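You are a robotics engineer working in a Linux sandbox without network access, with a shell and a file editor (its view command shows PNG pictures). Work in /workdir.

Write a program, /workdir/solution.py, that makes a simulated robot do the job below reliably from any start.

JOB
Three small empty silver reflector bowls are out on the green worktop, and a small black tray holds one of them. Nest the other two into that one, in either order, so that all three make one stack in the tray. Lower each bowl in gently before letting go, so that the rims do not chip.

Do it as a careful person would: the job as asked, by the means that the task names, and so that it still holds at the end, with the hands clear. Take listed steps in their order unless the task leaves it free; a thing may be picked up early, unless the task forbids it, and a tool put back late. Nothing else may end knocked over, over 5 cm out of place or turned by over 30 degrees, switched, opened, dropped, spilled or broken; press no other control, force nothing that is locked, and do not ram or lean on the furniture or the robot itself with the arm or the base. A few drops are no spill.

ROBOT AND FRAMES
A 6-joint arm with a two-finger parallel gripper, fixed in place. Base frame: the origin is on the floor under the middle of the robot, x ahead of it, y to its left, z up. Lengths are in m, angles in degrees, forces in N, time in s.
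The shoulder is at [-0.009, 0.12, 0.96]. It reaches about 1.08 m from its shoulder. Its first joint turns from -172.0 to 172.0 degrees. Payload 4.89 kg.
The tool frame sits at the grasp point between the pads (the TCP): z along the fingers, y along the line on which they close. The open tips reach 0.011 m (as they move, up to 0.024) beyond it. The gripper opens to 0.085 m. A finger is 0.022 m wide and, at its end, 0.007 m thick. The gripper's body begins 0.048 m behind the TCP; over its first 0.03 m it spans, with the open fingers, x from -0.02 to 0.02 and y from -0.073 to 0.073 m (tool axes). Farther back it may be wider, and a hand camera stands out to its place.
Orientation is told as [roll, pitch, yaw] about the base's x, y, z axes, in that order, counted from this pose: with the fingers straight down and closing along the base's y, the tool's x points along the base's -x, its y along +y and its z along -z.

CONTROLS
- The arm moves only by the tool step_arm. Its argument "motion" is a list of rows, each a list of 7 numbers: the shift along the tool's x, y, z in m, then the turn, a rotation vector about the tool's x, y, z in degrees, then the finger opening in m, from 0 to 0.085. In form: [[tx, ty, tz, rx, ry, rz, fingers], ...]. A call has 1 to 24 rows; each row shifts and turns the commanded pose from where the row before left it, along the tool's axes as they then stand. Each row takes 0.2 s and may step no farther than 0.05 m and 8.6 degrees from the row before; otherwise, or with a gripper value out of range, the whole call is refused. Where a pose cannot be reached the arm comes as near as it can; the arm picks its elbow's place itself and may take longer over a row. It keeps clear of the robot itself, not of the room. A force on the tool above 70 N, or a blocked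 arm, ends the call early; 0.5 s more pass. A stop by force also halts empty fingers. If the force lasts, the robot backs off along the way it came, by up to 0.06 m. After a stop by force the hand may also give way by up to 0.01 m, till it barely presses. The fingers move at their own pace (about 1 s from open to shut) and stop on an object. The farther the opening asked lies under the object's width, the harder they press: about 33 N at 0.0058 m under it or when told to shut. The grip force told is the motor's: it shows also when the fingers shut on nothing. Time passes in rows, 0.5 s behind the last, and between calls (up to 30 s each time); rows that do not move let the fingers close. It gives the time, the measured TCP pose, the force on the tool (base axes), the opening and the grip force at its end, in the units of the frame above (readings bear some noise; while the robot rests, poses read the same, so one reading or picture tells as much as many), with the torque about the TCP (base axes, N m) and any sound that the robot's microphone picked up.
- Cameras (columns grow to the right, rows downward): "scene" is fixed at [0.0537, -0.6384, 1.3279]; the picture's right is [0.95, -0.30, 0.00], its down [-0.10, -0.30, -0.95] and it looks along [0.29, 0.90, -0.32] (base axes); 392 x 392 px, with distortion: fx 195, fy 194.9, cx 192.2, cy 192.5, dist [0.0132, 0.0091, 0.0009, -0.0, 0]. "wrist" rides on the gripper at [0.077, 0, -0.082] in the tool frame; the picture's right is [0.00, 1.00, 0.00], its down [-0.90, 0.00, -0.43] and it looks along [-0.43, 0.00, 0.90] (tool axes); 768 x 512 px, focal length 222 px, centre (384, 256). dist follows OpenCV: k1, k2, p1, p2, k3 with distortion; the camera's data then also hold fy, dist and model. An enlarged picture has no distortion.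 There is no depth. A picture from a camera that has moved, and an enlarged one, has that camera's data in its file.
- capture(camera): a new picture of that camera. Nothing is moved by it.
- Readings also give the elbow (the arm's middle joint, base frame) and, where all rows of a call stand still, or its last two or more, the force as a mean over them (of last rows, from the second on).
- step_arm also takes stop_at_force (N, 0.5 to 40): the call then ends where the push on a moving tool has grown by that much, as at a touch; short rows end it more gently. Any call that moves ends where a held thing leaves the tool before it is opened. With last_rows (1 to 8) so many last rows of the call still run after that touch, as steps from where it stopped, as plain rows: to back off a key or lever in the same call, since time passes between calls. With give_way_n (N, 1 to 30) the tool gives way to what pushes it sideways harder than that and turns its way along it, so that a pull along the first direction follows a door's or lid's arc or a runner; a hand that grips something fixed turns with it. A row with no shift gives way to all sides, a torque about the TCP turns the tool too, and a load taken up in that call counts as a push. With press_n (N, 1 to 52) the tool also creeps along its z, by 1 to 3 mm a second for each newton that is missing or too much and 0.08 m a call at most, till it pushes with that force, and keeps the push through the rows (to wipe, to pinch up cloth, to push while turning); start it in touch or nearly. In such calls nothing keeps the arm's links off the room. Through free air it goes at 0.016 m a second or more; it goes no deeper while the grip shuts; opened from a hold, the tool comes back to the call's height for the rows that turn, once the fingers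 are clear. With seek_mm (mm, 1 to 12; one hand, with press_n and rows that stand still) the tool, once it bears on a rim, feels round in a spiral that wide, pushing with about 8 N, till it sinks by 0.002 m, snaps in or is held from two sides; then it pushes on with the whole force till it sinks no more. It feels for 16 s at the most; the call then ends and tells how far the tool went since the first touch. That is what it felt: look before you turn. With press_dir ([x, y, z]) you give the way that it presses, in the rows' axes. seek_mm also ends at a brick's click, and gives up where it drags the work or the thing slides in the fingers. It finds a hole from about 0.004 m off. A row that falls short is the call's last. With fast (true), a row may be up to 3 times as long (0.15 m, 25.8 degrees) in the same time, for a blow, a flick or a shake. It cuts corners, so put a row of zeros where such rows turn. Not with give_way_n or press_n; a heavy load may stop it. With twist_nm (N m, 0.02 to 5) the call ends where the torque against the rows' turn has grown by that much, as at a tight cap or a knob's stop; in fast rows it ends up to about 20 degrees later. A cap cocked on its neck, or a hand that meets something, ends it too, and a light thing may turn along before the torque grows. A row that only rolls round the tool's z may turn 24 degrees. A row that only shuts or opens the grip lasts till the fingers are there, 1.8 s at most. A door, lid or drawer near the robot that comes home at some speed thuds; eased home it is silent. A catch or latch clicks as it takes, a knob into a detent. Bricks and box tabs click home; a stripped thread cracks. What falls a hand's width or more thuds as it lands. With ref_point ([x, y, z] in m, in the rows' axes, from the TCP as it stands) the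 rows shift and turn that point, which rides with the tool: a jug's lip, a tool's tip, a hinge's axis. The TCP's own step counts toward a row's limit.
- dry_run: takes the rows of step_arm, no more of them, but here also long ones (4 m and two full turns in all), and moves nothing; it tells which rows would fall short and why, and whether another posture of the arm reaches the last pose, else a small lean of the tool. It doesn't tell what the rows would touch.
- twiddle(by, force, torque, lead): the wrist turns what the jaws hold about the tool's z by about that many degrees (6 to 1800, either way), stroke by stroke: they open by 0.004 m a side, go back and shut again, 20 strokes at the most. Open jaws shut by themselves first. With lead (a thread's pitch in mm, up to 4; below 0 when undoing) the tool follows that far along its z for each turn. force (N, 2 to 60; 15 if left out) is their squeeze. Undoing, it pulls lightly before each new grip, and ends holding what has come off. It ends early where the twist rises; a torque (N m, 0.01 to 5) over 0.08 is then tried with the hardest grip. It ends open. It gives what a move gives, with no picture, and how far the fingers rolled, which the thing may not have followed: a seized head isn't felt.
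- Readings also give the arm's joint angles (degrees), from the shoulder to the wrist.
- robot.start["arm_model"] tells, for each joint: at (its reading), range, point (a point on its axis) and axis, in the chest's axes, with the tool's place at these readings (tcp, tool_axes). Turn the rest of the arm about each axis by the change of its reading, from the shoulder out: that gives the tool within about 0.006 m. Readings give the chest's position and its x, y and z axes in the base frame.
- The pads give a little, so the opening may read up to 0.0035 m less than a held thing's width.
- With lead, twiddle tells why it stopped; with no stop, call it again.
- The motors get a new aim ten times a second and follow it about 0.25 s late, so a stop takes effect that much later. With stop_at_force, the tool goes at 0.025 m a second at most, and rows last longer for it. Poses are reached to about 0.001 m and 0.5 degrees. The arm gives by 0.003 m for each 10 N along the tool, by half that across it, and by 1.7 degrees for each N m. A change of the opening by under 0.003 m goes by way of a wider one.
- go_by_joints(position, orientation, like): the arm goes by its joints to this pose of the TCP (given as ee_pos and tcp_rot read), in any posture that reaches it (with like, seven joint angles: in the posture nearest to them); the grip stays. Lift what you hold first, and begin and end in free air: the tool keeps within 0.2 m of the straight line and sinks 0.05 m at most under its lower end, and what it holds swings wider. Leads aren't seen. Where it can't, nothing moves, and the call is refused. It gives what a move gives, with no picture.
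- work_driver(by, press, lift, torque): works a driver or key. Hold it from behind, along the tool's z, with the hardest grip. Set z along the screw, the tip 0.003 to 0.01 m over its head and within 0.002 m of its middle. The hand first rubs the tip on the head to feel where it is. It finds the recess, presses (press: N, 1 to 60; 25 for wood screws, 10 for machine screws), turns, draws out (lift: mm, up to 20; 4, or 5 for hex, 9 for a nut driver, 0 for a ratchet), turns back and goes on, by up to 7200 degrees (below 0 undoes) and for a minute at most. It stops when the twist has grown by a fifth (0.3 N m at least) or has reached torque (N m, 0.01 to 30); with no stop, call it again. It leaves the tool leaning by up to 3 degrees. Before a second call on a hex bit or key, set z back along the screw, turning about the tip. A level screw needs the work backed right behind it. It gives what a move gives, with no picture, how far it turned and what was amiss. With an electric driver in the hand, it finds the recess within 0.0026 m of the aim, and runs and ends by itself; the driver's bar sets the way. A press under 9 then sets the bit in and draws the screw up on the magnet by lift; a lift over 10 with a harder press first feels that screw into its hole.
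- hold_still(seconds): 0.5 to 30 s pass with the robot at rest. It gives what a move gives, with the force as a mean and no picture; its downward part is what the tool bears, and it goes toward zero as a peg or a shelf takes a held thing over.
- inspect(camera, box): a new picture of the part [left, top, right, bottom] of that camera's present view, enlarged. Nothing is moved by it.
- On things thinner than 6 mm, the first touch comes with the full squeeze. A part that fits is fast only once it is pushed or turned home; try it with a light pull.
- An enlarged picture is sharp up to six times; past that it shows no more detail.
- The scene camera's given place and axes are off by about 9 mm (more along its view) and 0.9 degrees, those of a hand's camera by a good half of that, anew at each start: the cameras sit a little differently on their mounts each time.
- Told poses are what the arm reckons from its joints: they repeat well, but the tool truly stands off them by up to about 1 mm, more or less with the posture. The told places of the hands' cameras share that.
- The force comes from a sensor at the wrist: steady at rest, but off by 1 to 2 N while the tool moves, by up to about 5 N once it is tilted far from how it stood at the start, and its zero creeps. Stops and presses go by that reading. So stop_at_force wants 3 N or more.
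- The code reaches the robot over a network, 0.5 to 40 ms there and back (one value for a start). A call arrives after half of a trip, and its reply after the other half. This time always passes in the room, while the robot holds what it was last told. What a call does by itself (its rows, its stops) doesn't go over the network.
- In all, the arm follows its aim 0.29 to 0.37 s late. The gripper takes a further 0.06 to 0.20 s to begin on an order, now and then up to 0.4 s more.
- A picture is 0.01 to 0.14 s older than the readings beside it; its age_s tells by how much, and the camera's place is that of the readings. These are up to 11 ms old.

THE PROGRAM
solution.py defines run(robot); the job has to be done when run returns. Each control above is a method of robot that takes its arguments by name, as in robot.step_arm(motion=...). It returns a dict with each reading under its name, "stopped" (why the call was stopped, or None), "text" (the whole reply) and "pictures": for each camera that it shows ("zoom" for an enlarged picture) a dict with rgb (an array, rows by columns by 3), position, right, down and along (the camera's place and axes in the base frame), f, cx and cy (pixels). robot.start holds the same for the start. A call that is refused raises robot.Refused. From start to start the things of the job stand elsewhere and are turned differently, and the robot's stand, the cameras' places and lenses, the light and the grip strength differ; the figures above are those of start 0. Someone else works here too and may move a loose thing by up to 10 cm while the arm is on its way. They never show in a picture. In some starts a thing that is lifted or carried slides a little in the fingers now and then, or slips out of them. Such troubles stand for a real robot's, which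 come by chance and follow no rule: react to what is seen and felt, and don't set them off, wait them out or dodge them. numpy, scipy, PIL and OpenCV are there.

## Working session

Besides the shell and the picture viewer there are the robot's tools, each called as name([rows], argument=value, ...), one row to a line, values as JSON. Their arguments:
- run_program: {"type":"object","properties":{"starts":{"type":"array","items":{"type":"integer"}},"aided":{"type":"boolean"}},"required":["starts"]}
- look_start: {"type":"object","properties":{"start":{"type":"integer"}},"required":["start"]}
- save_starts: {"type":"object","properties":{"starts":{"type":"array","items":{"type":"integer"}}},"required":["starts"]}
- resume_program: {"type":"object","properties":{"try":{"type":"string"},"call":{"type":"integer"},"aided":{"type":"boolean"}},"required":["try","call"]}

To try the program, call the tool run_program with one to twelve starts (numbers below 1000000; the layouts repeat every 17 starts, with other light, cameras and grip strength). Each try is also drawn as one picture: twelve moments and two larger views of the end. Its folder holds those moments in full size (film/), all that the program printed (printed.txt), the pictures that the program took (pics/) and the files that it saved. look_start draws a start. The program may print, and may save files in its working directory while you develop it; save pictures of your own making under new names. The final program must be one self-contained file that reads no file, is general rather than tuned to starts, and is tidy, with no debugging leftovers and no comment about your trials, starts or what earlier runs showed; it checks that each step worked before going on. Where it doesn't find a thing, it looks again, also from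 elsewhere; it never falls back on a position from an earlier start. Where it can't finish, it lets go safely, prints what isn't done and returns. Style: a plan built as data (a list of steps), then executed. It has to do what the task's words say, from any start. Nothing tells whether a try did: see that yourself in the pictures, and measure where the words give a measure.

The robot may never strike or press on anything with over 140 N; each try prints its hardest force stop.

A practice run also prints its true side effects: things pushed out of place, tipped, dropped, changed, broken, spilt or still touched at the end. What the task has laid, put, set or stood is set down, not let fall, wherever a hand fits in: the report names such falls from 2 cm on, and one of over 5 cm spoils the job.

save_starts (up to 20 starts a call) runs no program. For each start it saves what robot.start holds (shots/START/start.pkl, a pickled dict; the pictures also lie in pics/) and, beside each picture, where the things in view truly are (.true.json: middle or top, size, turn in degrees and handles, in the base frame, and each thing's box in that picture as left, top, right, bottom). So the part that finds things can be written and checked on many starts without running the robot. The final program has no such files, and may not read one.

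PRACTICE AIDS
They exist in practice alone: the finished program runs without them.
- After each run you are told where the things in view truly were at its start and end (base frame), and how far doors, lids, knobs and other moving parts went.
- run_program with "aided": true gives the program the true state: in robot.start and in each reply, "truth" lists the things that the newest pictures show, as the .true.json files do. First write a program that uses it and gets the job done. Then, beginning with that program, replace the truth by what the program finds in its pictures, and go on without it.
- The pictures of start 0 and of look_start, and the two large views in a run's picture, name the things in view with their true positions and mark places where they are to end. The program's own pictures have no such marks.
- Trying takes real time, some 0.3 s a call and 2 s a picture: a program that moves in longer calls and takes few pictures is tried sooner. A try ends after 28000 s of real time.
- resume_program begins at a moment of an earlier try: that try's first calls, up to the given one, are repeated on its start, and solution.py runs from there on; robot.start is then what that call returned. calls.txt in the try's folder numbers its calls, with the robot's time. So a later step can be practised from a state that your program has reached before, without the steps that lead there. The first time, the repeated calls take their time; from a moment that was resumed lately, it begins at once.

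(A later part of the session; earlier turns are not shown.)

View /workdir/dev/w_a.png

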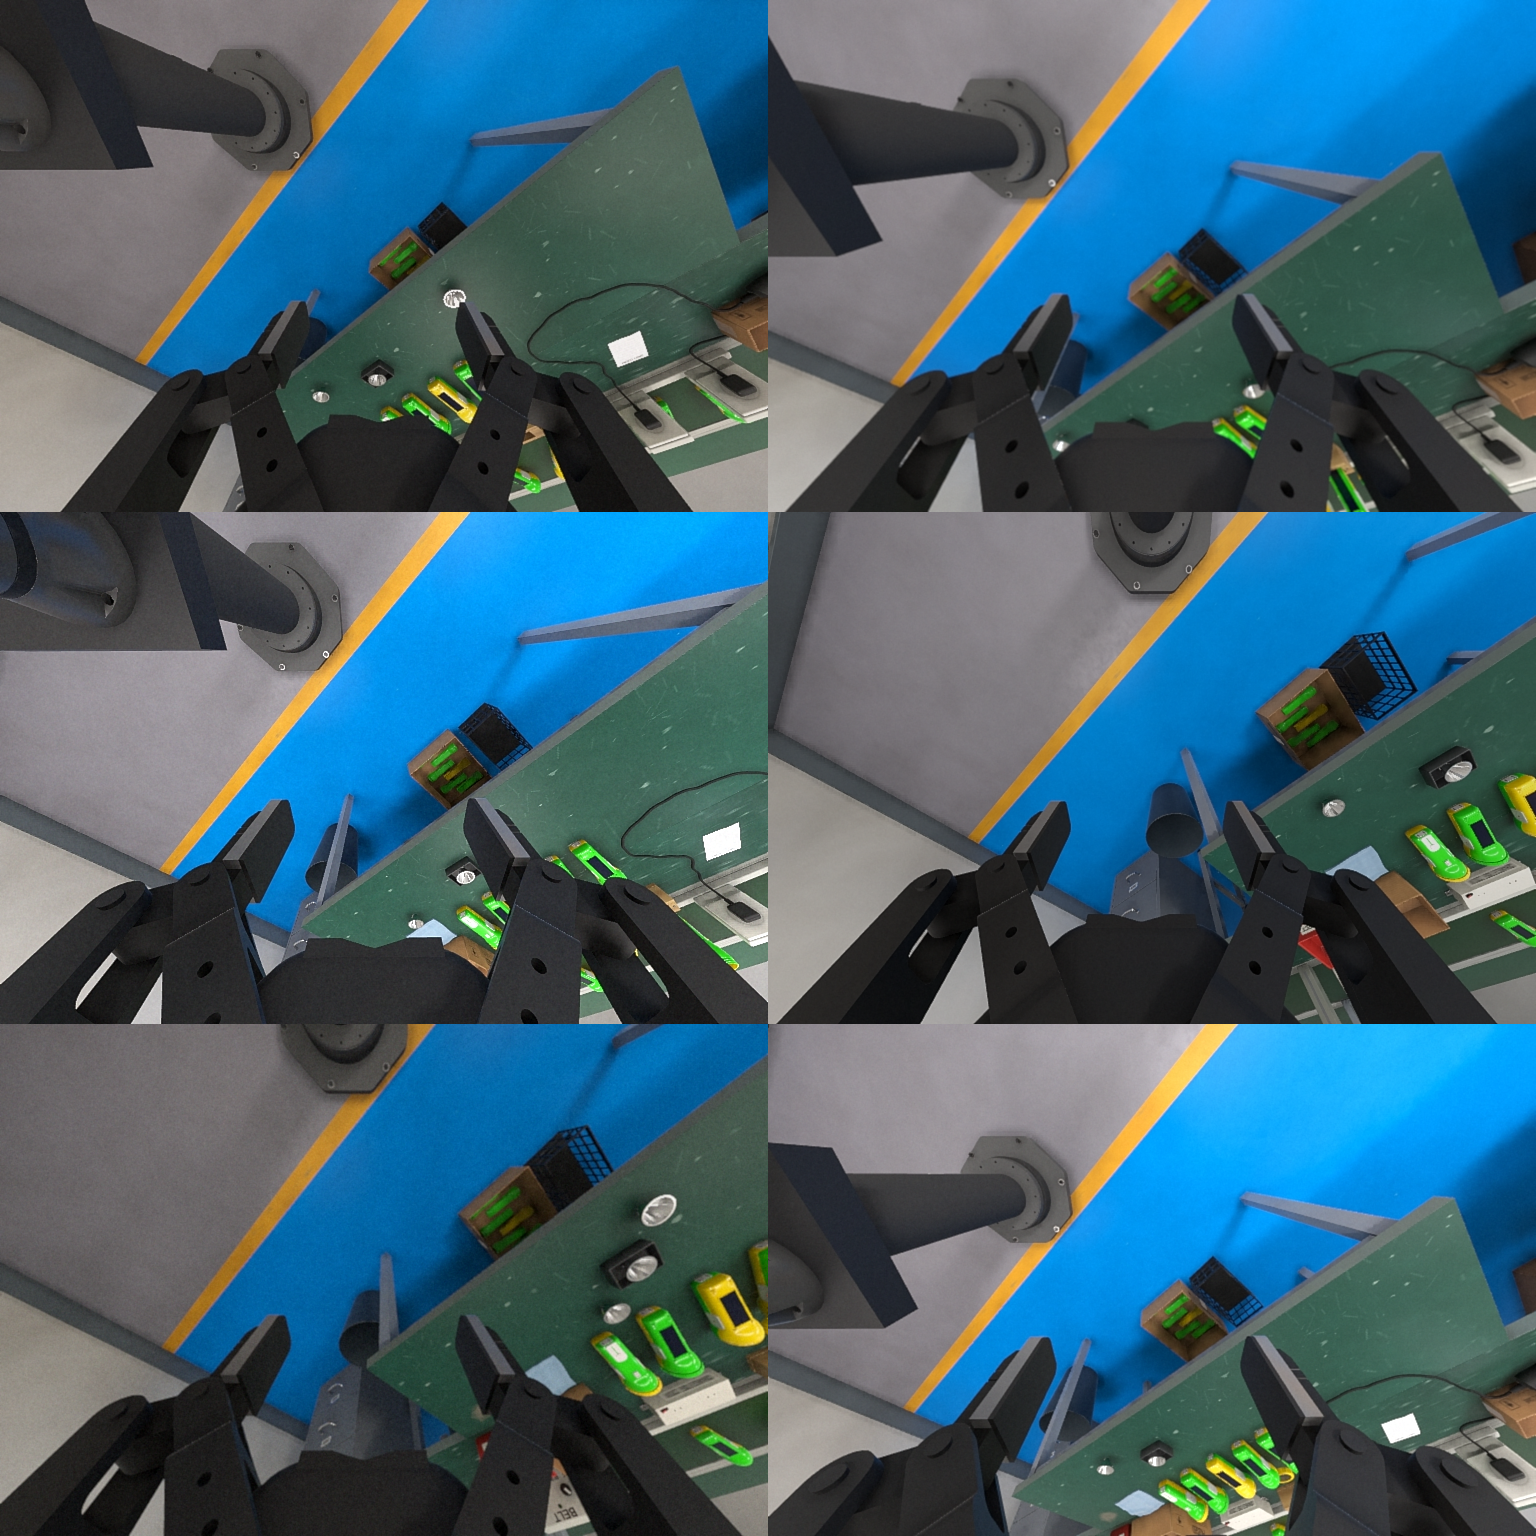

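View /workdir/dev/s.png

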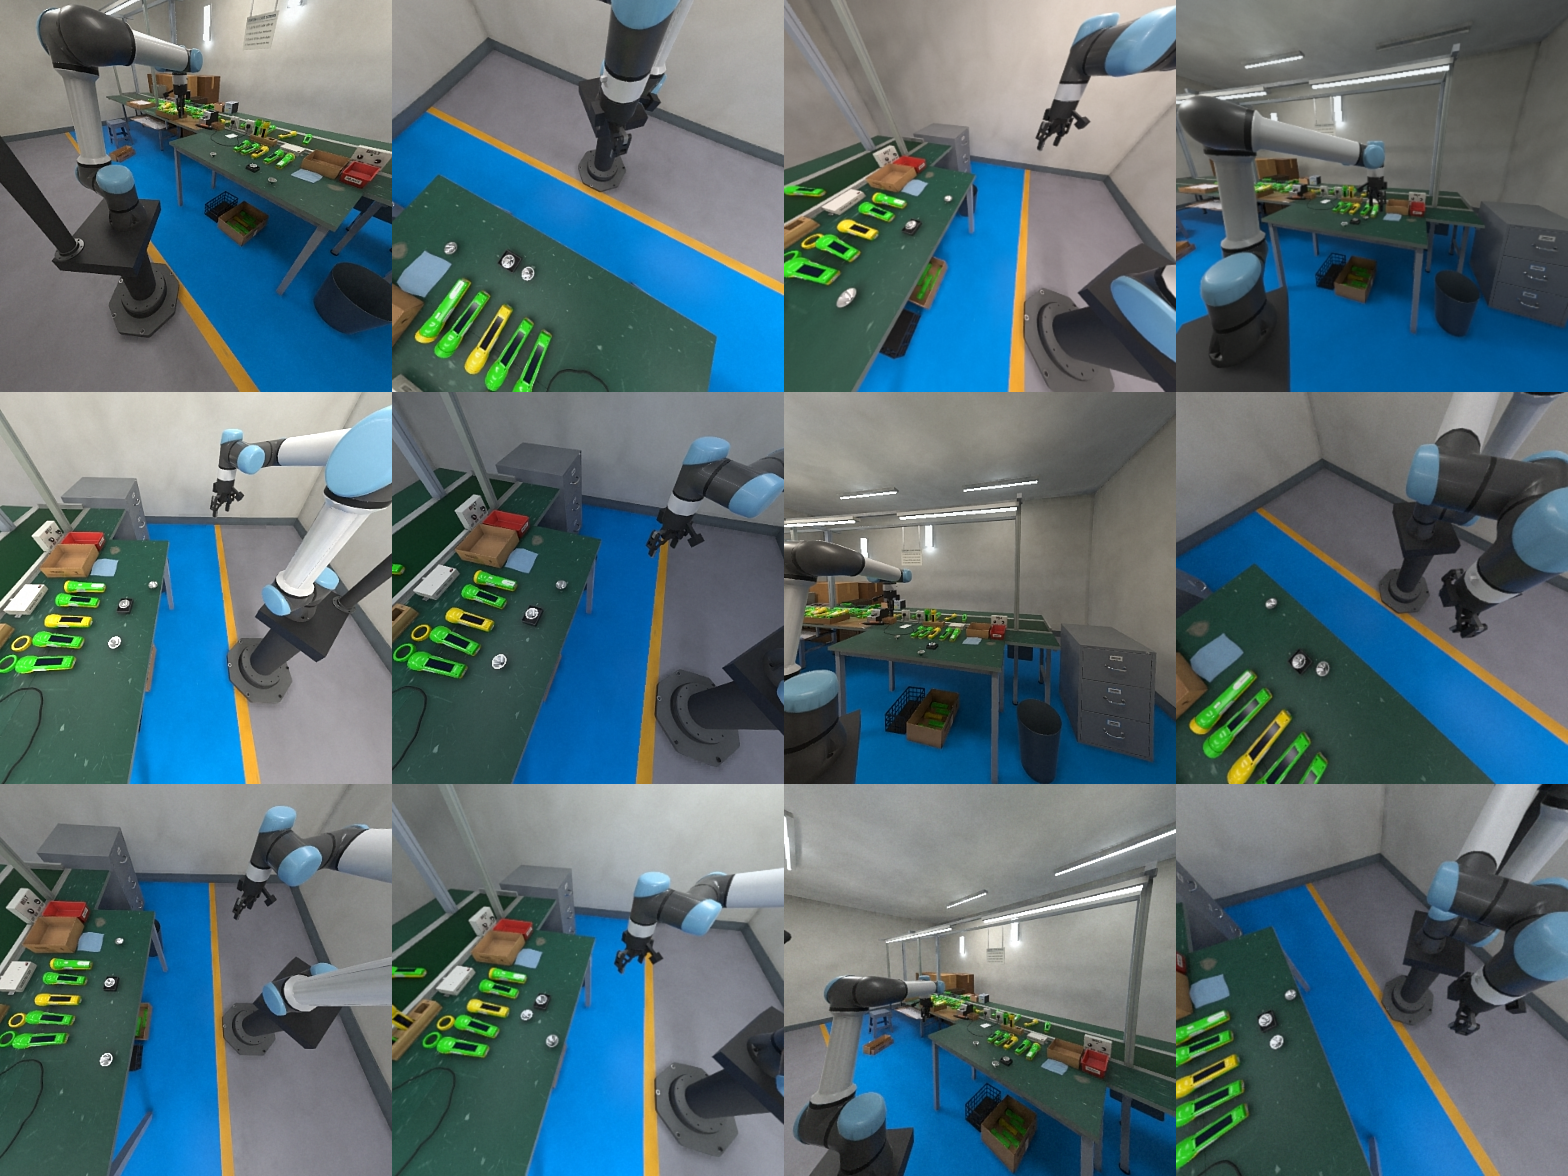

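```bash
cd /workdir; python3 -c "
import pickle, numpy as np, json
from scipy.spatial.transform import Rotation as R
np.set_printoptions(precision=4,suppress=True,linewidth=200)
R0=np.diag([-1,1,-1.])
for s in range(17):
    d=pickle.load(open(f'shots/{s}/start.pkl','rb'))
    w=d['pictures']['wrist']
    Rt=R.from_euler('xyz',d['tcp_rot'],degrees=True).as_matrix()@R0
    print(s,Rt.T@(w['position']-d['ee_pos']),Rt.T@w['along'],Rt.T@w['right'],w['f'],[k for k in w if k not in('position','right','down','along','f','cx','cy','rgb','age_s')],d['chest position'],d['joint angles'],d['finger_gap'])
print()
for s in range(17):
    th={}
    for c in ['scene','wrist']:
        for t in json.load(open(f'shots/{s}/pics/000_{c}.true.json'))['things']:
            th[(t['name'],tuple(t['centre']))]=t
    out=[]
    for (n,c) in th:
        u=(c[0]+c[1])/2**.5; v=(c[1]-c[0])/2**.5
        out.append(f'{n[:4]} z{c[2]} u{u:.3f} v{v:+.3f}')
    print(s,' | '.join(out))
"
```

```text
0 [ 0.0773  0.0005 -0.0818] [-0.4305  0.0011  0.9026] [-0.0005  1.     -0.0015] 222.2 [] [0.0001, -0.0001, 0.9601] [29.8, -11.0, 0.0, 119.6, 108.6, 90.0, 29.8] 0.0851
1 [ 0.077   0.0002 -0.0818] [-0.4303  0.001   0.9027] [ 0.0018  1.     -0.0002] 222.2 [] [-0.0001, -0.0001, 0.96] [61.0, 11.0, 0.0, 85.4, 96.3, 89.9, 61.1] 0.0852
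2 [ 0.0765 -0.0002 -0.0819] [-0.4307 -0.001   0.9025] [0.0007 1.     0.0014] 222.2 [] [-0.0001, 0.0, 0.96] [73.9, 14.8, 0.0, 92.1, 107.0, 90.0, 73.9] 0.0851
3 [ 0.0795 -0.0002 -0.0808] [-0.43   -0.0008  0.9028] [-0.0004  1.      0.0006] 222.2 [] [-0.0002, 0.0, 0.9601] [47.3, -9.2, 0.0, 104.1, 95.0, 89.9, 47.4] 0.0853
4 [ 0.0768  0.0003 -0.0819] [-0.4303 -0.0012  0.9027] [0.0003 1.     0.0015] 222.2 [] [-0.0001, 0.0001, 0.9601] [-15.7, -1.0, 0.0, 97.2, 96.2, 90.0, -15.6] 0.0851
5 [ 0.0773  0.0001 -0.0821] [-0.4291  0.0006  0.9033] [ 0.      1.     -0.0007] 222.2 [] [0.0001, 0.0003, 0.96] [-0.3, 4.2, 0.0, 98.2, 102.4, 90.1, -0.3] 0.0851
6 [ 0.0769  0.0001 -0.0819] [-0.4292 -0.0003  0.9033] [0.0007 1.     0.0007] 222.2 [] [0.0001, -0.0001, 0.9601] [84.0, 14.2, 0.0, 87.0, 101.2, 90.0, 83.9] 0.0851
7 [ 0.0773 -0.0001 -0.0818] [-0.4313  0.0002  0.9022] [-0.0002  1.     -0.0003] 222.2 [] [0.0, 0.0001, 0.96] [-19.4, 0.0, 0.0, 104.1, 104.1, 90.0, -19.3] 0.0851
8 [ 0.0763  0.     -0.0818] [-0.4321 -0.0005  0.9018] [0.0003 1.     0.0008] 222.2 [] [0.0001, 0.0, 0.9599] [55.3, 5.2, 0.0, 104.7, 109.8, 90.0, 55.3] 0.0853
9 [ 0.0766 -0.0002 -0.0817] [-0.4291  0.0011  0.9033] [-0.0014  1.     -0.0019] 222.2 [] [-0.0001, -0.0, 0.96] [6.6, 2.7, 0.0, 105.2, 107.9, 90.0, 6.6] 0.0851
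10 [ 0.0774  0.0007 -0.082 ] [-0.4302  0.0004  0.9028] [ 0.0002  1.     -0.0003] 222.2 [] [-0.0001, 0.0003, 0.9603] [52.4, 12.5, 0.0, 87.2, 99.7, 90.0, 52.4] 0.0852
11 [ 0.0766 -0.0003 -0.0819] [-0.4302  0.0002  0.9027] [ 0.      1.     -0.0002] 222.2 [] [-0.0001, -0.0, 0.9598] [62.2, 4.7, 0.0, 98.2, 102.9, 90.0, 62.2] 0.0852
12 [ 0.0765 -0.0001 -0.0818] [-0.4303  0.0013  0.9027] [ 0.001  1.    -0.001] 222.2 [] [0.0001, -0.0002, 0.9598] [57.5, 5.3, 0.0, 99.5, 104.9, 90.0, 57.4] 0.0852
13 [ 0.0771 -0.0006 -0.0816] [-0.4313  0.0002  0.9022] [ 0.0005  1.     -0.    ] 222.2 [] [-0.0, 0.0001, 0.9599] [-24.3, -14.1, 0.0, 120.7, 106.6, 90.0, -24.4] 0.0852
14 [ 0.0768  0.     -0.0817] [-0.43    0.      0.9029] [0.0012 1.     0.0006] 222.2 [] [0.0, -0.0, 0.9599] [15.9, 7.4, 0.0, 102.6, 110.0, 90.0, 15.8] 0.085
15 [ 0.0771  0.0002 -0.082 ] [-0.4302  0.0001  0.9028] [-0.0006  1.     -0.0004] 222.2 [] [0.0001, 0.0003, 0.9601] [74.3, 14.4, 0.0, 82.7, 97.1, 90.0, 74.3] 0.0852
16 [ 0.0773  0.0002 -0.0816] [-0.4303  0.0007  0.9026] [0.0018 1.     0.0001] 222.2 [] [0.0, -0.0001, 0.96] [76.6, -8.2, 0.0, 113.3, 105.1, 90.0, 76.6] 0.0853

0 refl z0.773 u0.899 v+0.232 | refl z0.773 u0.781 v-0.277
1 refl z0.773 u0.805 v+0.206 | refl z0.777 u0.870 v-0.100 | refl z0.773 u0.813 v-0.270
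2 refl z0.773 u0.934 v+0.230 | refl z0.773 u0.766 v-0.255
3 refl z0.773 u0.921 v+0.041 | refl z0.777 u0.920 v-0.050 | refl z0.773 u0.986 v-0.280
4 refl z0.773 u0.937 v+0.230 | refl z0.777 u0.920 v-0.050 | refl z0.773 u0.834 v-0.266
5 refl z0.773 u0.942 v-0.113 | refl z0.777 u0.870 v-0.049 | refl z0.773 u0.789 v+0.004
6 refl z0.777 u0.870 v+0.000 | refl z0.773 u0.804 v-0.136
7 refl z0.773 u0.811 v+0.131 | refl z0.777 u0.820 v-0.050 | refl z0.773 u0.707 v-0.173
8 refl z0.773 u0.798 v-0.041 | refl z0.777 u0.870 v-0.050 | refl z0.773 u0.948 v-0.031
9 refl z0.773 u0.947 v+0.194 | refl z0.777 u0.921 v+0.000 | refl z0.773 u0.862 v-0.166
10 refl z0.773 u0.904 v+0.368 | refl z0.777 u0.820 v+0.000 | refl z0.773 u0.697 v+0.017 | bit  z0.771 u0.820 v+0.000
11 refl z0.773 u0.833 v+0.035 | refl z0.777 u0.870 v-0.050 | refl z0.773 u0.797 v-0.317
12 refl z0.773 u0.766 v+0.084 | refl z0.777 u0.870 v-0.050 | refl z0.773 u0.770 v-0.385
13 refl z0.773 u0.850 v+0.233 | refl z0.777 u0.920 v-0.100 | refl z0.773 u0.932 v-0.358
14 refl z0.773 u0.812 v+0.067 | refl z0.777 u0.920 v-0.100 | refl z0.773 u0.956 v-0.016 | bit  z0.771 u0.920 v-0.100
15 refl z0.773 u0.891 v+0.262 | refl z0.777 u0.870 v-0.050 | refl z0.773 u0.781 v-0.023
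16 refl z0.773 u0.855 v+0.053 | refl z0.777 u0.870 v-0.050 | refl z0.773 u0.752 v-0.110
```

look_start(start=14)

```text
time: 0.0
ee_pos: [0.5265, 0.2716, 1.0055]
tcp_rot: [0.0, 0.0, 0.0]
contact_force: [0.0, 0.0, 0.0]
wrist_torque: [0.0, 0.0, 0.0]
finger_gap: 0.085
grip_force: 0.1
joint angles: [15.9, 7.4, 0.0, 102.6, 110.0, 90.0, 15.8]
elbow: [0.1101, 0.022, 1.3809]
chest position: [0.0, -0.0, 0.9599]
chest axes: [[1.0, 0.0, 0.0], [0.0, 1.0, 0.0], [0.0, 0.0, 1.0]]
pictures: runs/002_start14/pics/000_scene.png, runs/002_start14/pics/000_wrist.png
```

```bash
cd /workdir; cat > dev/lib0.py <<'EOF'
import pickle, time
import numpy as np, cv2
from scipy.spatial.transform import Rotation as Rot
np.set_printoptions(precision=4, suppress=True, linewidth=200)
DOWN = np.diag([-1.0, 1.0, -1.0])
def rpy2R(rpy): return Rot.from_euler('xyz', rpy, degrees=True).as_matrix() @ DOWN
def toolR(yaw, lean=0.0, roll=0.0):
    return Rot.from_euler('z', yaw, degrees=True).as_matrix() @ Rot.from_euler('xy', [roll, lean], degrees=True).as_matrix() @ DOWN
class Arm:
    def __init__(s, robot):
        s.r = robot; s.last = robot.start; s.gap = 0.085; s.log = []; s.truth = robot.start.get('truth')
    @property
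    def p(s): return np.array(s.last['ee_pos'], float)
    @property
    def R(s): return rpy2R(s.last['tcp_rot'])
    def rows(s, p, R, step=0.04, turn=8.0):
        p0, R0 = s.p, s.R
        rv = Rot.from_matrix(R0.T @ R).as_rotvec()
        n = int(max(1, np.ceil(np.linalg.norm(p - p0) / step), np.ceil(np.degrees(np.linalg.norm(rv)) / turn)))
        out = []
        for i in range(n):
            Ri = R0 @ Rot.from_rotvec(rv * i / n).as_matrix()
            out.append([*map(float, Ri.T @ (p - p0) / n), *map(float, np.degrees(rv) / n), s.gap])
        return out
    def step(s, rows, **kw):
        t = time.time()
        s.last = s.r.step_arm(motion=rows, **kw)
        if 'truth' in s.last: s.truth = s.last['truth']
        l = s.last
        print('  step t=%.1f' % l['time'], l['ee_pos'], l['tcp_rot'], 'F', l['contact_force'], 'gap', l['finger_gap'], l['grip_force'], l['stopped'], list(l.get('pictures', {})), '%.1fs' % (time.time() - t))
        return l
    def go(s, p, R, step=0.04, **kw):
        rows = s.rows(np.array(p, float), R, step)
        for i in range(0, len(rows), 24):
            r = s.step(rows[i:i + 24], **kw)
            if r['stopped']: break
        return r
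    def grip(s, gap):
        s.gap = gap
        return s.step([[0, 0, 0, 0, 0, 0, gap]])
    def keep(s, tag, reply, cam):
        pic = dict(reply['pictures'][cam])
        s.log.append(dict(tag=tag, pic=pic, ee_pos=s.last['ee_pos'], tcp_rot=s.last['tcp_rot'], gap=s.last['finger_gap'], truth=reply.get('truth')))
        return pic
    def snap(s, tag):
        return s.keep(tag, s.r.capture(camera='wrist'), 'wrist')
    def zoom(s, tag, box):
        return s.keep(tag, s.r.inspect(camera='wrist', box=[int(b) for b in box]), 'zoom')
    def save(s):
        pickle.dump(s.log, open('log.pkl', 'wb'))
def proj(pic, P):
    d = np.asarray(P, float) - pic['position']
    z = d @ pic['along']
    return np.stack([pic['cx'] + pic['f'] * (d @ pic['right']) / z, pic['cy'] + pic['f'] * (d @ pic['down']) / z], -1)
def things(tr):
    return tr['things'] if isinstance(tr, dict) else tr
EOF
cat dev/lib0.py > solution.py; cat >> solution.py <<'EOF'
def run(robot):
    a = Arm(robot)
    print(a.truth)
    R = toolR(45)
    r = a.go([0.58, 0.58, 1.05], R)
    print(r['text']); print(r.keys())
    a.snap('survey')
    print(a.truth)
    bowl = np.array([0.527, 0.622, 0.786]); tray = np.array([0.721, 0.58, 0.79])
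    def z(tag, P, rad):
        pic = a.snap(tag)
        c = proj(pic, P); h = rad * pic['f'] / ((P - pic['position']) @ pic['along'])
        zp = a.zoom(tag + 'z', [c[0] - h, c[1] - h, c[0] + h, c[1] + h])
        print(zp['rgb'].shape, {k: v for k, v in zp.items() if k != 'rgb'}, c, h)
    a.go(bowl + [0, 0, 0.06], R); z('b60', bowl, 0.04)
    a.go(bowl + [0, 0, 0.02], R); z('b20', bowl, 0.04)
    a.go(bowl + [0, 0, 0.06], R)
    a.go(bowl + [-0.06, -0.06, 0.05], toolR(45, -30)); z('side', bowl, 0.04)
    a.go(bowl + [-0.10, -0.10, 0.01], toolR(45, -20)); z('side2', bowl, 0.04)
    a.go(bowl + [-0.10, -0.10, 0.08], R)
    a.go(tray + [0, 0, 0.06], R); z('t60', tray, 0.06)
    a.go(tray + [0.05, 0.05, 0.06], R); z('ttop', tray, 0.06)
    a.save()
EOF
```

```text
(no output)
```

run_program(starts=[14], aided=true)

```text
start 14: the program ran to its end; ended at 14 s after 22 calls; force stops 0; side effects: none; picture: runs/003_start14/film.png
truly, at the start (base frame, m): reflector middle [0.527, 0.622, 0.773], turned 102.0 degrees; reflector middle [0.721, 0.58, 0.777], turned -45.0 degrees; reflector middle [0.687, 0.665, 0.773], turned 5.0 degrees; bit box middle [0.721, 0.58, 0.771], turned -45.0 degrees
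truly, at the end (base frame, m): reflector middle [0.527, 0.622, 0.773], turned 102.0 degrees; reflector middle [0.721, 0.58, 0.777], turned -45.0 degrees; reflector middle [0.687, 0.665, 0.773], turned 5.0 degrees; bit box middle [0.721, 0.58, 0.771], turned -45.0 degrees; yellow-ringed torch plug slider middle [0.902, 0.614, 0.789], slid to 0.0 (shut 0.0, open 0.016); green-ringed torch middle [0.884, 0.721, 0.783], turned -47.0 degrees; unscrewed torch middle [0.806, 0.792, 0.783], turned -44.0 degrees; yellow-ringed torch middle [0.944, 0.661, 0.783], turned 138.0 degrees; yellow-ringed torch switch middle [0.958, 0.677, 0.804], slid to -0.0 (shut 0.0, open 0.005); unscrewed torch middle [0.746, 0.852, 0.783], turned -49.0 degrees; lens ring middle [0.942, 0.776, 0.791], turned -47.0 degrees; lens ring middle [0.998, 0.721, 0.791], turned 138.0 degrees; unscrewed torch middle [0.686, 0.912, 0.783], turned -41.0 degrees; wiping cloth middle [1.041, 0.525, 0.761], its own corners [[0.945, 0.522, 0.761], [1.04, 0.439, 0.763], [1.13, 0.525, 0.764], [1.036, 0.609, 0.762]], 100% lying open; lens ring middle [0.852, 0.965, 0.767], turned -45.0 degrees; lens ring middle [0.799, 1.018, 0.767], turned -45.0 degrees
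truly, parts that move: yellow-ringed torch switch slides from 0 (shut) to 5 (open) mm: -0 at the start, -0 to -0 on the way, -0 at the end; torch plug slider slides from 0 (shut) to 16 (open) mm: 0 at the start, 0 to 0 on the way, 0 at the end; yellow-ringed torch plug slider slides from 0 (shut) to 16 (open) mm: 0 at the start, 0 to 0 on the way, 0 at the end
0.5268, 0.6215, 0.8459] [0.0, 0.0, 45.0] F [0.6, 0.1, 0.1] gap 0.085 0.0 None [] 1.3s
(512, 768, 3) {'position': array([0.4728, 0.567 , 0.928 ]), 'right': array([-0.7071,  0.7071,  0.001 ]), 'down': array([0.639 , 0.6383, 0.4293]), 'along': array([ 0.3029,  0.3041, -0.9032]), 'f': 1034.4, 'cx': 384.0, 'cy': 200.1, 'age_s': 0.043} [384.6379 268.227 ] 55.100773723229594
  step t=5.4 [0.5273, 0.6221, 0.8067] [0.1, 0.0, 45.0] F [0.7, 0.3, 0.0] gap 0.085 0.1 None [] 0.8s
(512, 768, 3) {'position': array([0.4733, 0.5676, 0.8884]), 'right': array([-0.7072,  0.707 ,  0.0014]), 'down': array([0.6389, 0.6383, 0.4293]), 'along': array([ 0.3026,  0.3045, -0.9031]), 'f': 801.3, 'cx': 384.0, 'cy': 97.4, 'age_s': 0.048} [384.6044 300.5385] 70.93901288140098
  step t=6.4 [0.5272, 0.6222, 0.8454] [0.1, -0.1, 45.0] F [-0.1, 0.0, 0.4] gap 0.085 0.0 None [] 0.7s
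  step t=7.8 [0.467, 0.5611, 0.8366] [-0.3, -29.7, 45.1] F [-0.4, 0.2, 0.4] gap 0.085 0.0 None [] 1.1s
(512, 768, 3) {'position': array([0.3912, 0.4854, 0.8696]), 'right': array([-0.7067,  0.7076, -0.0039]), 'down': array([0.4023, 0.4064, 0.8203]), 'along': array([ 0.582 ,  0.5782, -0.5718]), 'f': 1323.1, 'cx': 381.0, 'cy': -6.0, 'age_s': 0.028} [385.162  300.8196] 43.16787300019534
  step t=9.0 [0.427, 0.5227, 0.7962] [0.0, -20.1, 44.9] F [0.6, 0.3, 0.9] gap 0.085 0.0 None [] 0.8s
(512, 768, 3) {'position': array([0.3562, 0.4516, 0.8466]), 'right': array([-0.707 ,  0.7073,  0.0016]), 'down': array([0.4964, 0.4945, 0.7135]), 'along': array([ 0.5039,  0.5052, -0.7006]), 'f': 1370.9, 'cx': 387.1, 'cy': -542.8, 'age_s': 0.021} [383.7634 386.2491] 41.405737843912675
  step t=10.4 [0.427, 0.5214, 0.8662] [0.1, -0.1, 45.3] F [0.1, 0.2, -0.2] gap 0.085 0.1 None [] 0.9s
  step t=12.7 [0.721, 0.5799, 0.8488] [0.2, 0.4, 44.9] F [0.2, 0.3, 0.6] gap 0.085 0.2 None [] 1.9s
(512, 768, 3) {'position': array([0.6672, 0.5257, 0.931 ]), 'right': array([-0.7057,  0.7085,  0.0032]), 'down': array([0.6427, 0.6381, 0.4241]), 'along': array([ 0.2985,  0.3013, -0.9056]), 'f': 681.3, 'cx': 385.5, 'cy': 217.7, 'age_s': 0.026} [384.118  268.9644] 83.31512715743185
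  step t=13.9 [0.7473, 0.6068, 0.8498] [-0.3, -0.5, 44.9] F [0.5, -0.7, 0.4] gap 0.085 0.1 None [] 0.7s
(512, 768, 3) {'position': array([0.6923, 0.552 , 0.9309]), 'right': array([-0.7058,  0.7084, -0.0051]), 'down': array([0.6358, 0.6366, 0.4365]), 'along': array([ 0.3125,  0.3049, -0.8997]), 'f': 615.0, 'cx': 384.0, 'cy': 365.3, 'age_s': 0.036} [384.4579 216.8329] 92.40950079461642
```

```bash
cd /workdir; ls -R runs/003_start14 | head -70; head -c 5000 runs/003_start14/printed.txt; cat runs/003_start14/calls.txt | cut -c1-200
```

```text
runs/003_start14:
calls.txt
film
film.png
log.pkl
pics
printed.txt
solution.py

runs/003_start14/film:
00_0s.png
01_0s.png
02_5s.png
03_5s.png
04_5s.png
05_5s.png
06_10s.png
07_10s.png
08_10s.png
09_10s.png
10_14s.png
11_14s.png

runs/003_start14/pics:
000_scene.json
000_scene.png
000_wrist.json
000_wrist.png
002_wrist.json
002_wrist.png
004_wrist.json
004_wrist.png
005_zoom.json
005_zoom.png
008_wrist.json
008_wrist.png
009_zoom.json
009_zoom.png
012_wrist.json
012_wrist.png
013_zoom.json
013_zoom.png
015_wrist.json
015_wrist.png
016_zoom.json
016_zoom.png
020_wrist.json
020_wrist.png
021_zoom.json
021_zoom.png
023_wrist.json
023_wrist.png
024_zoom.json
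024_zoom.png
[{'name': 'reflector', 'centre': [0.527, 0.622, 0.773], 'size': [0.046, 0.046, 0.026], 'yaw': 102.0, 'tilt': 0, 'foot_top_z': [0.76, 0.786]}, {'name': 'reflector', 'centre': [0.721, 0.58, 0.777], 'size': [0.046, 0.046, 0.026], 'yaw': -45.0, 'tilt': 0, 'foot_top_z': [0.764, 0.79]}, {'name': 'reflector', 'centre': [0.687, 0.665, 0.773], 'size': [0.046, 0.046, 0.026], 'yaw': 5.0, 'tilt': 0, 'foot_top_z': [0.76, 0.786]}, {'name': 'bit box', 'centre': [0.721, 0.58, 0.771], 'size': [0.075, 0.06, 0.022], 'yaw': -45.0, 'tilt': 0, 'foot_top_z': [0.76, 0.782]}]
  step t=2.5 [0.5794, 0.5799, 1.0501] [0.0, -0.1, 45.0] F [0.7, -0.5, -0.1] gap 0.085 0.0 None [] 1.8s
time: 2.5
ee_pos: [0.5794, 0.5799, 1.0501]
tcp_rot: [0.0, -0.1, 45.0]
contact_force: [0.7, -0.5, -0.1]
wrist_torque: [0.07, 0.1, 0.01]
finger_gap: 0.085
grip_force: 0.0
joint angles: [38.2, 40.3, 0.0, 48.6, 88.9, 90.0, -6.7]
elbow: [0.2709, 0.1759, 1.2839]
joints allow a turn about the tool's z of: [180.0, -160.0]
chest position: [0.0, -0.0, 0.9599]
chest axes: [[1.0, 0.0001, 0.0], [-0.0001, 1.0, 0.0], [0.0, 0.0, 1.0]]
dict_keys(['stopped', 'text', 'time', 'ee_pos', 'tcp_rot', 'contact_force', 'wrist_torque', 'finger_gap', 'grip_force', 'joint angles', 'elbow', "joints allow a turn about the tool's z of", 'chest position', 'chest axes', 'truth', 'pictures'])
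[{'name': 'reflector', 'centre': [0.527, 0.622, 0.773], 'size': [0.046, 0.046, 0.026], 'yaw': 102.0, 'tilt': 0, 'foot_top_z': [0.76, 0.786]}, {'name': 'reflector', 'centre': [0.721, 0.58, 0.777], 'size': [0.046, 0.046, 0.026], 'yaw': -45.0, 'tilt': 0, 'foot_top_z': [0.764, 0.79]}, {'name': 'reflector', 'centre': [0.687, 0.665, 0.773], 'size': [0.046, 0.046, 0.026], 'yaw': 5.0, 'tilt': 0, 'foot_top_z': [0.76, 0.786]}, {'name': 'bit box', 'centre': [0.721, 0.58, 0.771], 'size': [0.075, 0.06, 0.022], 'yaw': -45.0, 'tilt': 0, 'foot_top_z': [0.76, 0.782]}, {'name': 'unscrewed torch', 'centre': [0.806, 0.792, 0.783], 'size': [0.055, 0.055, 0.168], 'yaw': -44.0, 'tilt': 86, 'foot_top_z': [0.749, 0.816]}, {'name': 'unscrewed torch', 'centre': [0.746, 0.852, 0.783], 'size': [0.055, 0.055, 0.168], 'yaw': -49.0, 'tilt': 86, 'foot_top_z': [0.749, 0.816]}, {'name': 'green-ringed torch', 'centre': [0.884, 0.721, 0.783], 'size': [0.055, 0.055, 0.168], 'yaw': -47.0, 'tilt': 85, 'foot_top_z': [0.748, 0.819]}, {'name': 'unscrewed torch', 'centre': [0.686, 0.912, 0.783], 'size': [0.055, 0.055, 0.168], 'yaw': -41.0, 'tilt': 86, 'foot_top_z': [0.749, 0.816]}]
  step t=4.4 [0.5268, 0.6215, 0.8459] [0.0, 0.0, 45.0] F [0.6, 0.1, 0.1] gap 0.085 0.0 None [] 1.3s
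(512, 768, 3) {'position': array([0.4728, 0.567 , 0.928 ]), 'right': array([-0.7071,  0.7071,  0.001 ]), 'down': array([0.639 , 0.6383, 0.4293]), 'along': array([ 0.3029,  0.3041, -0.9032]), 'f': 1034.4, 'cx': 384.0, 'cy': 200.1, 'age_s': 0.043} [384.6379 268.227 ] 55.100773723229594
  step t=5.4 [0.5273, 0.6221, 0.8067] [0.1, 0.0, 45.0] F [0.7, 0.3, 0.0] gap 0.085 0.1 None [] 0.8s
(512, 768, 3) {'position': array([0.4733, 0.5676, 0.8884]), 'right': array([-0.7072,  0.707 ,  0.0014]), 'down': array([0.6389, 0.6383, 0.4293]), 'along': array([ 0.3026,  0.3045, -0.9031]), 'f': 801.3, 'cx': 384.0, 'cy': 97.4, 'age_s': 0.048} [384.6044 300.5385] 70.93901288140098
  step t=6.4 [0.5272, 0.6222, 0.8454] [0.1, -0.1, 45.0] F [-0.1, 0.0, 0.4] gap 0.085 0.0 None [] 0.7s
  step t=7.8 [0.467, 0.5611, 0.8366] [-0.3, -29.7, 45.1] F [-0.4, 0.2, 0.4] gap 0.085 0.0 None [] 1.1s
(512, 768, 3) {'position': array([0.3912, 0.4854, 0.8696]), 'right': array([-0.7067,  0.7076, -0.0039]), 'down': array([0.4023, 0.4064, 0.8203]), 'along': array([ 0.582 ,  0.5782, -0.5718]), 'f': 1323.1, 'cx': 381.0, 'cy': -6.0, 'age_s': 0.028} [385.162  300.8196] 43.16787300019534
  step t=9.0 [0.427, 0.5227, 0.7962] [0.0, -20.1, 44.9] F [0.6, 0.3, 0.9] gap 0.085 0.0 None [] 0.8s
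(512, 768, 3) {'position': array([0.3562, 0.4516, 0.8466]), 'right': array([-0.707 ,  0.7073,  0.0016]), 'down': array([0.4964, 0.4945, 0.7135]), 'along': array([ 0.5039,  0.5052, -0.7006]), 'f': 1370.9, 'cx': 387.1, 'cy': -542.8, 'age_s': 0.021} [383.7634 386.2491] 41.405737843912675
  step t=10.4 [0.427, 0.5214, 0.8662] [0.1, -0.1, 45.3] F [0.1, 0.2, -0.2] gap 0.085 0.1 None [] 0.9s
  step t=12.7 [0.721, 0.5799, 0.8488] [0.2, 0.4, 44.9] F [0.2, 0.3, 0.6] gap 0.085 0.2 None [] 1.9s
(512, 768, 3) {'position': array([0.6672, 0.5257, 0.931 ]), 'right': array([-0.7057,  0.7085,  0.0032]), 'down': array([0.6427, 0.6381, 0.4241]), 'along': array([ 0.2985,  0.3013, -0.9056]), 'f': 681.3, 'cx': 385.5, 'cy': 217.7, 'age_s': 0.026} [384.118  268.9644] 83.31512715743185
  step t=13.9 [0.7473, 0.6068, 0.8498] [-0.3, -0.5, 44.9] F [0.5, -0.7, 0.4] gap 0.085 0.1 None [] 0.7s
(512, 768, 3) {'position': array([0.6923, 0.552 , 0.9309]), 'right': array([-0.7058,  0.7084, -0.0051]), 'down': array([0.6358, 0.6366, 0.4365]), 'along': array([ 0.3125,  0.3049, -0.8997]), 'f': 615.0, 'cx': 384.0, 'cy': 365.3, 'age_s': 0.036} [384.4579 216.8329] 92.40950079461642
1 2.5 s step_arm
2 2.5 s capture
3 4.4 s step_arm
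4 4.5 s capture
5 4.5 s inspect
6 5.4 s step_arm
7 5.4 s capture
8 5.5 s inspect
9 6.4 s step_arm
10 7.8 s step_arm
11 7.9 s capture
12 7.9 s inspect
13 9.0 s step_arm
14 9.1 s capture
15 9.1 s inspect
16 10.4 s step_arm
17 12.7 s step_arm
18 12.7 s capture
19 12.7 s inspect
20 13.9 s step_arm
21 13.9 s capture
22 14.0 s inspect
```

```bash
cd /workdir; python3 -c "
from PIL import Image
d='runs/003_start14/pics/'
im=Image.new('RGB',(768*2,512*3))
for i,s in enumerate(['002_wrist','008_wrist','009_zoom','013_zoom','016_zoom','021_zoom']):
    im.paste(Image.open(d+s+'.png'),((i%2)*768,(i//2)*512))
im.save('dev/m.png')
"
```

```text
(no output)
```

View /workdir/dev/m.png

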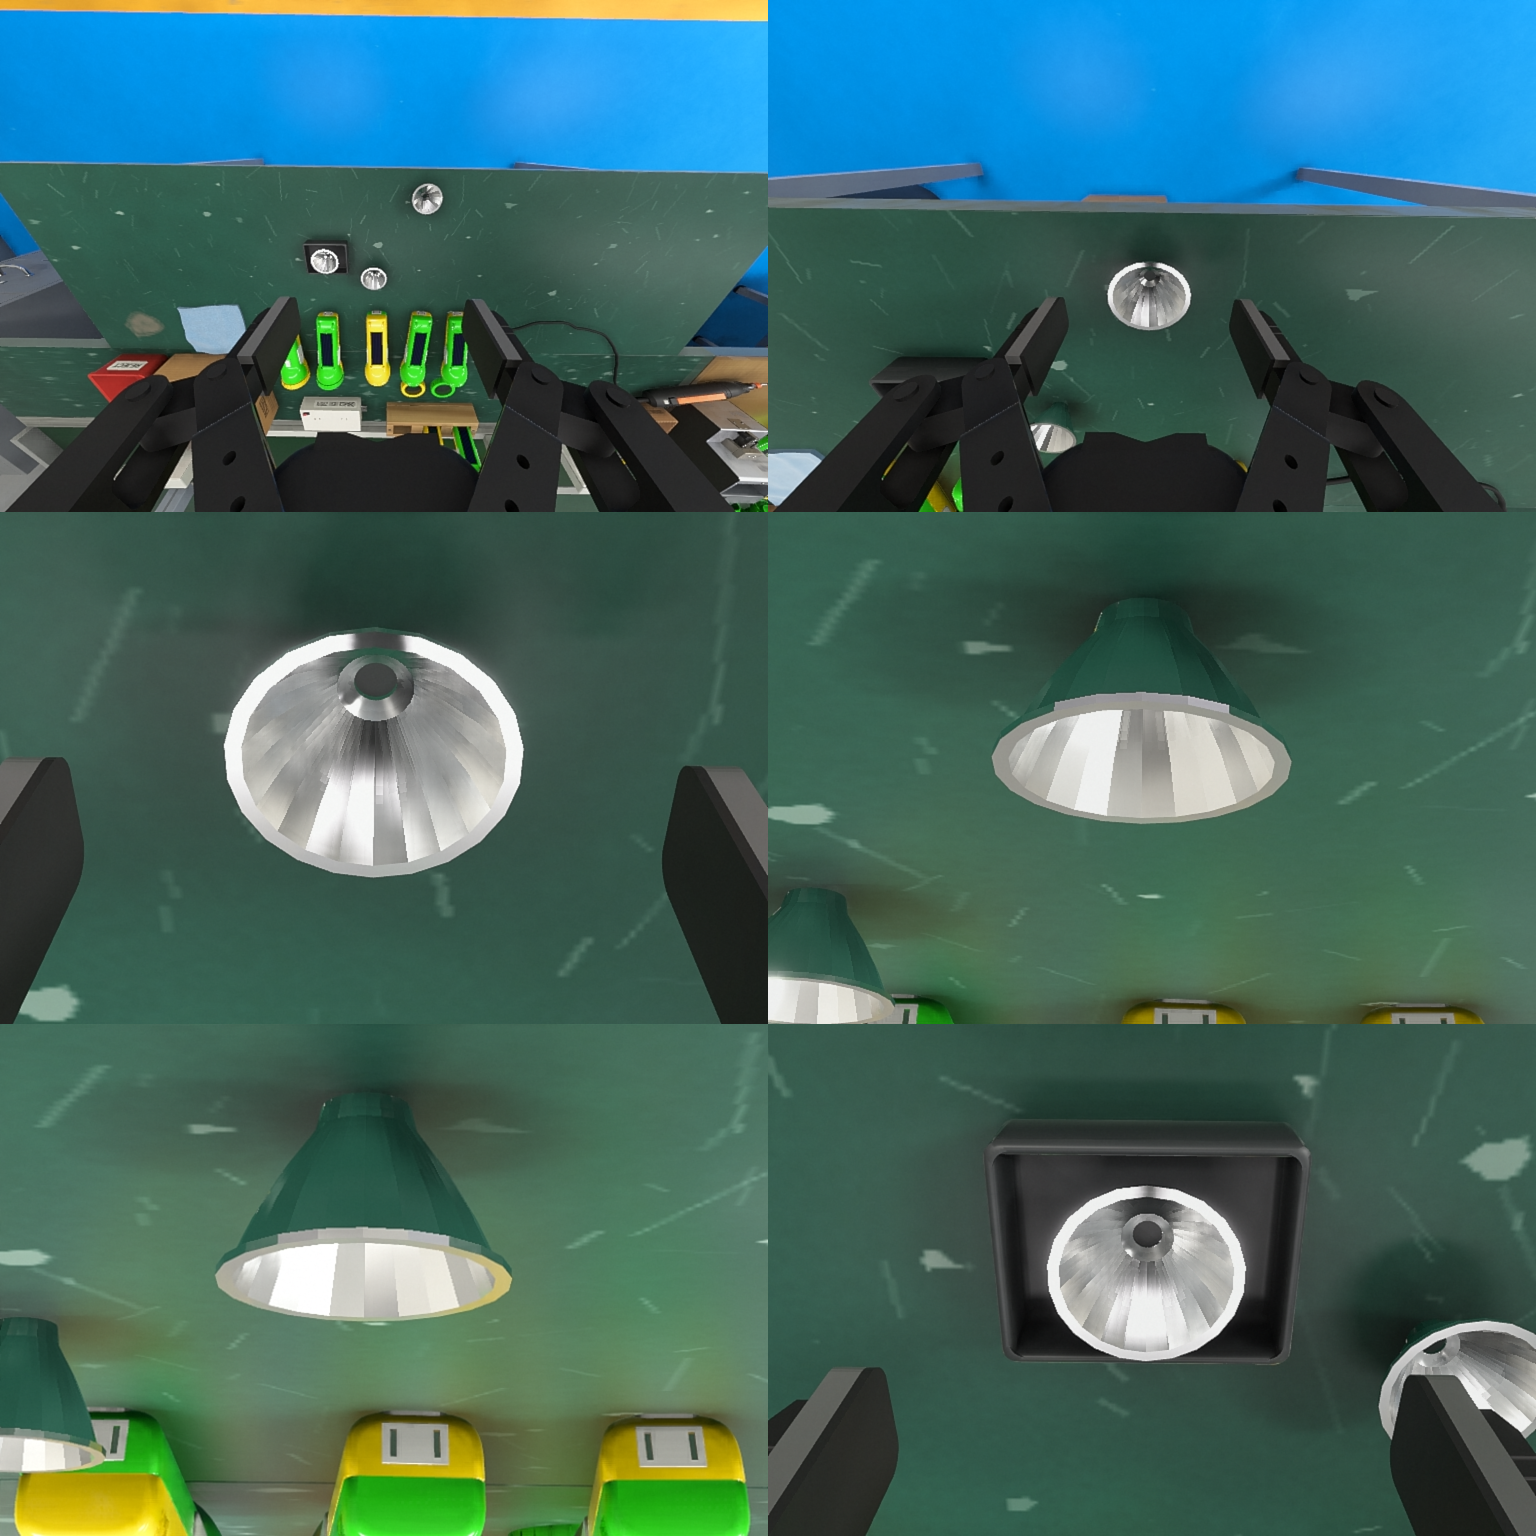

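```bash
cd /workdir; ls . dev runs; cat > dev/prof.py <<'EOF'
import pickle, numpy as np, cv2
exec(open('dev/lib0.py').read())
L=pickle.load(open('runs/003_start14/log.pkl','rb'))
for e in L: print(e['tag'], e['pic']['rgb'].shape, e['pic']['f'], e['pic']['cx'], e['pic']['cy'])
e=[e for e in L if e['tag']=='side2z'][0]; pic=e['pic']
im=cv2.resize(pic['rgb'][30:330,180:560],None,fx=4,fy=4,interpolation=cv2.INTER_CUBIC)
im=cv2.flip(im,-1)
cv2.imwrite('dev/m.png',im[...,::-1])
EOF
python3 dev/prof.py
```

```text
.:
dev
pics
runs
shots
solution.py
start0

dev:
lib0.py
m.png
s.png
w_a.png
w_b.png
w_c.png

runs:
002_start14
003_start14
survey (512, 768, 3) 222.2 384.0 256.0
b60 (512, 768, 3) 222.2 384.0 256.0
b60z (512, 768, 3) 1034.4 384.0 200.1
b20 (512, 768, 3) 222.2 384.0 256.0
b20z (512, 768, 3) 801.3 384.0 97.4
side (512, 768, 3) 222.2 384.0 256.0
sidez (512, 768, 3) 1323.1 381.0 -6.0
side2 (512, 768, 3) 222.2 384.0 256.0
side2z (512, 768, 3) 1370.9 387.1 -542.8
t60 (512, 768, 3) 222.2 384.0 256.0
t60z (512, 768, 3) 681.3 385.5 217.7
ttop (512, 768, 3) 222.2 384.0 256.0
ttopz (512, 768, 3) 615.0 384.0 365.3
```

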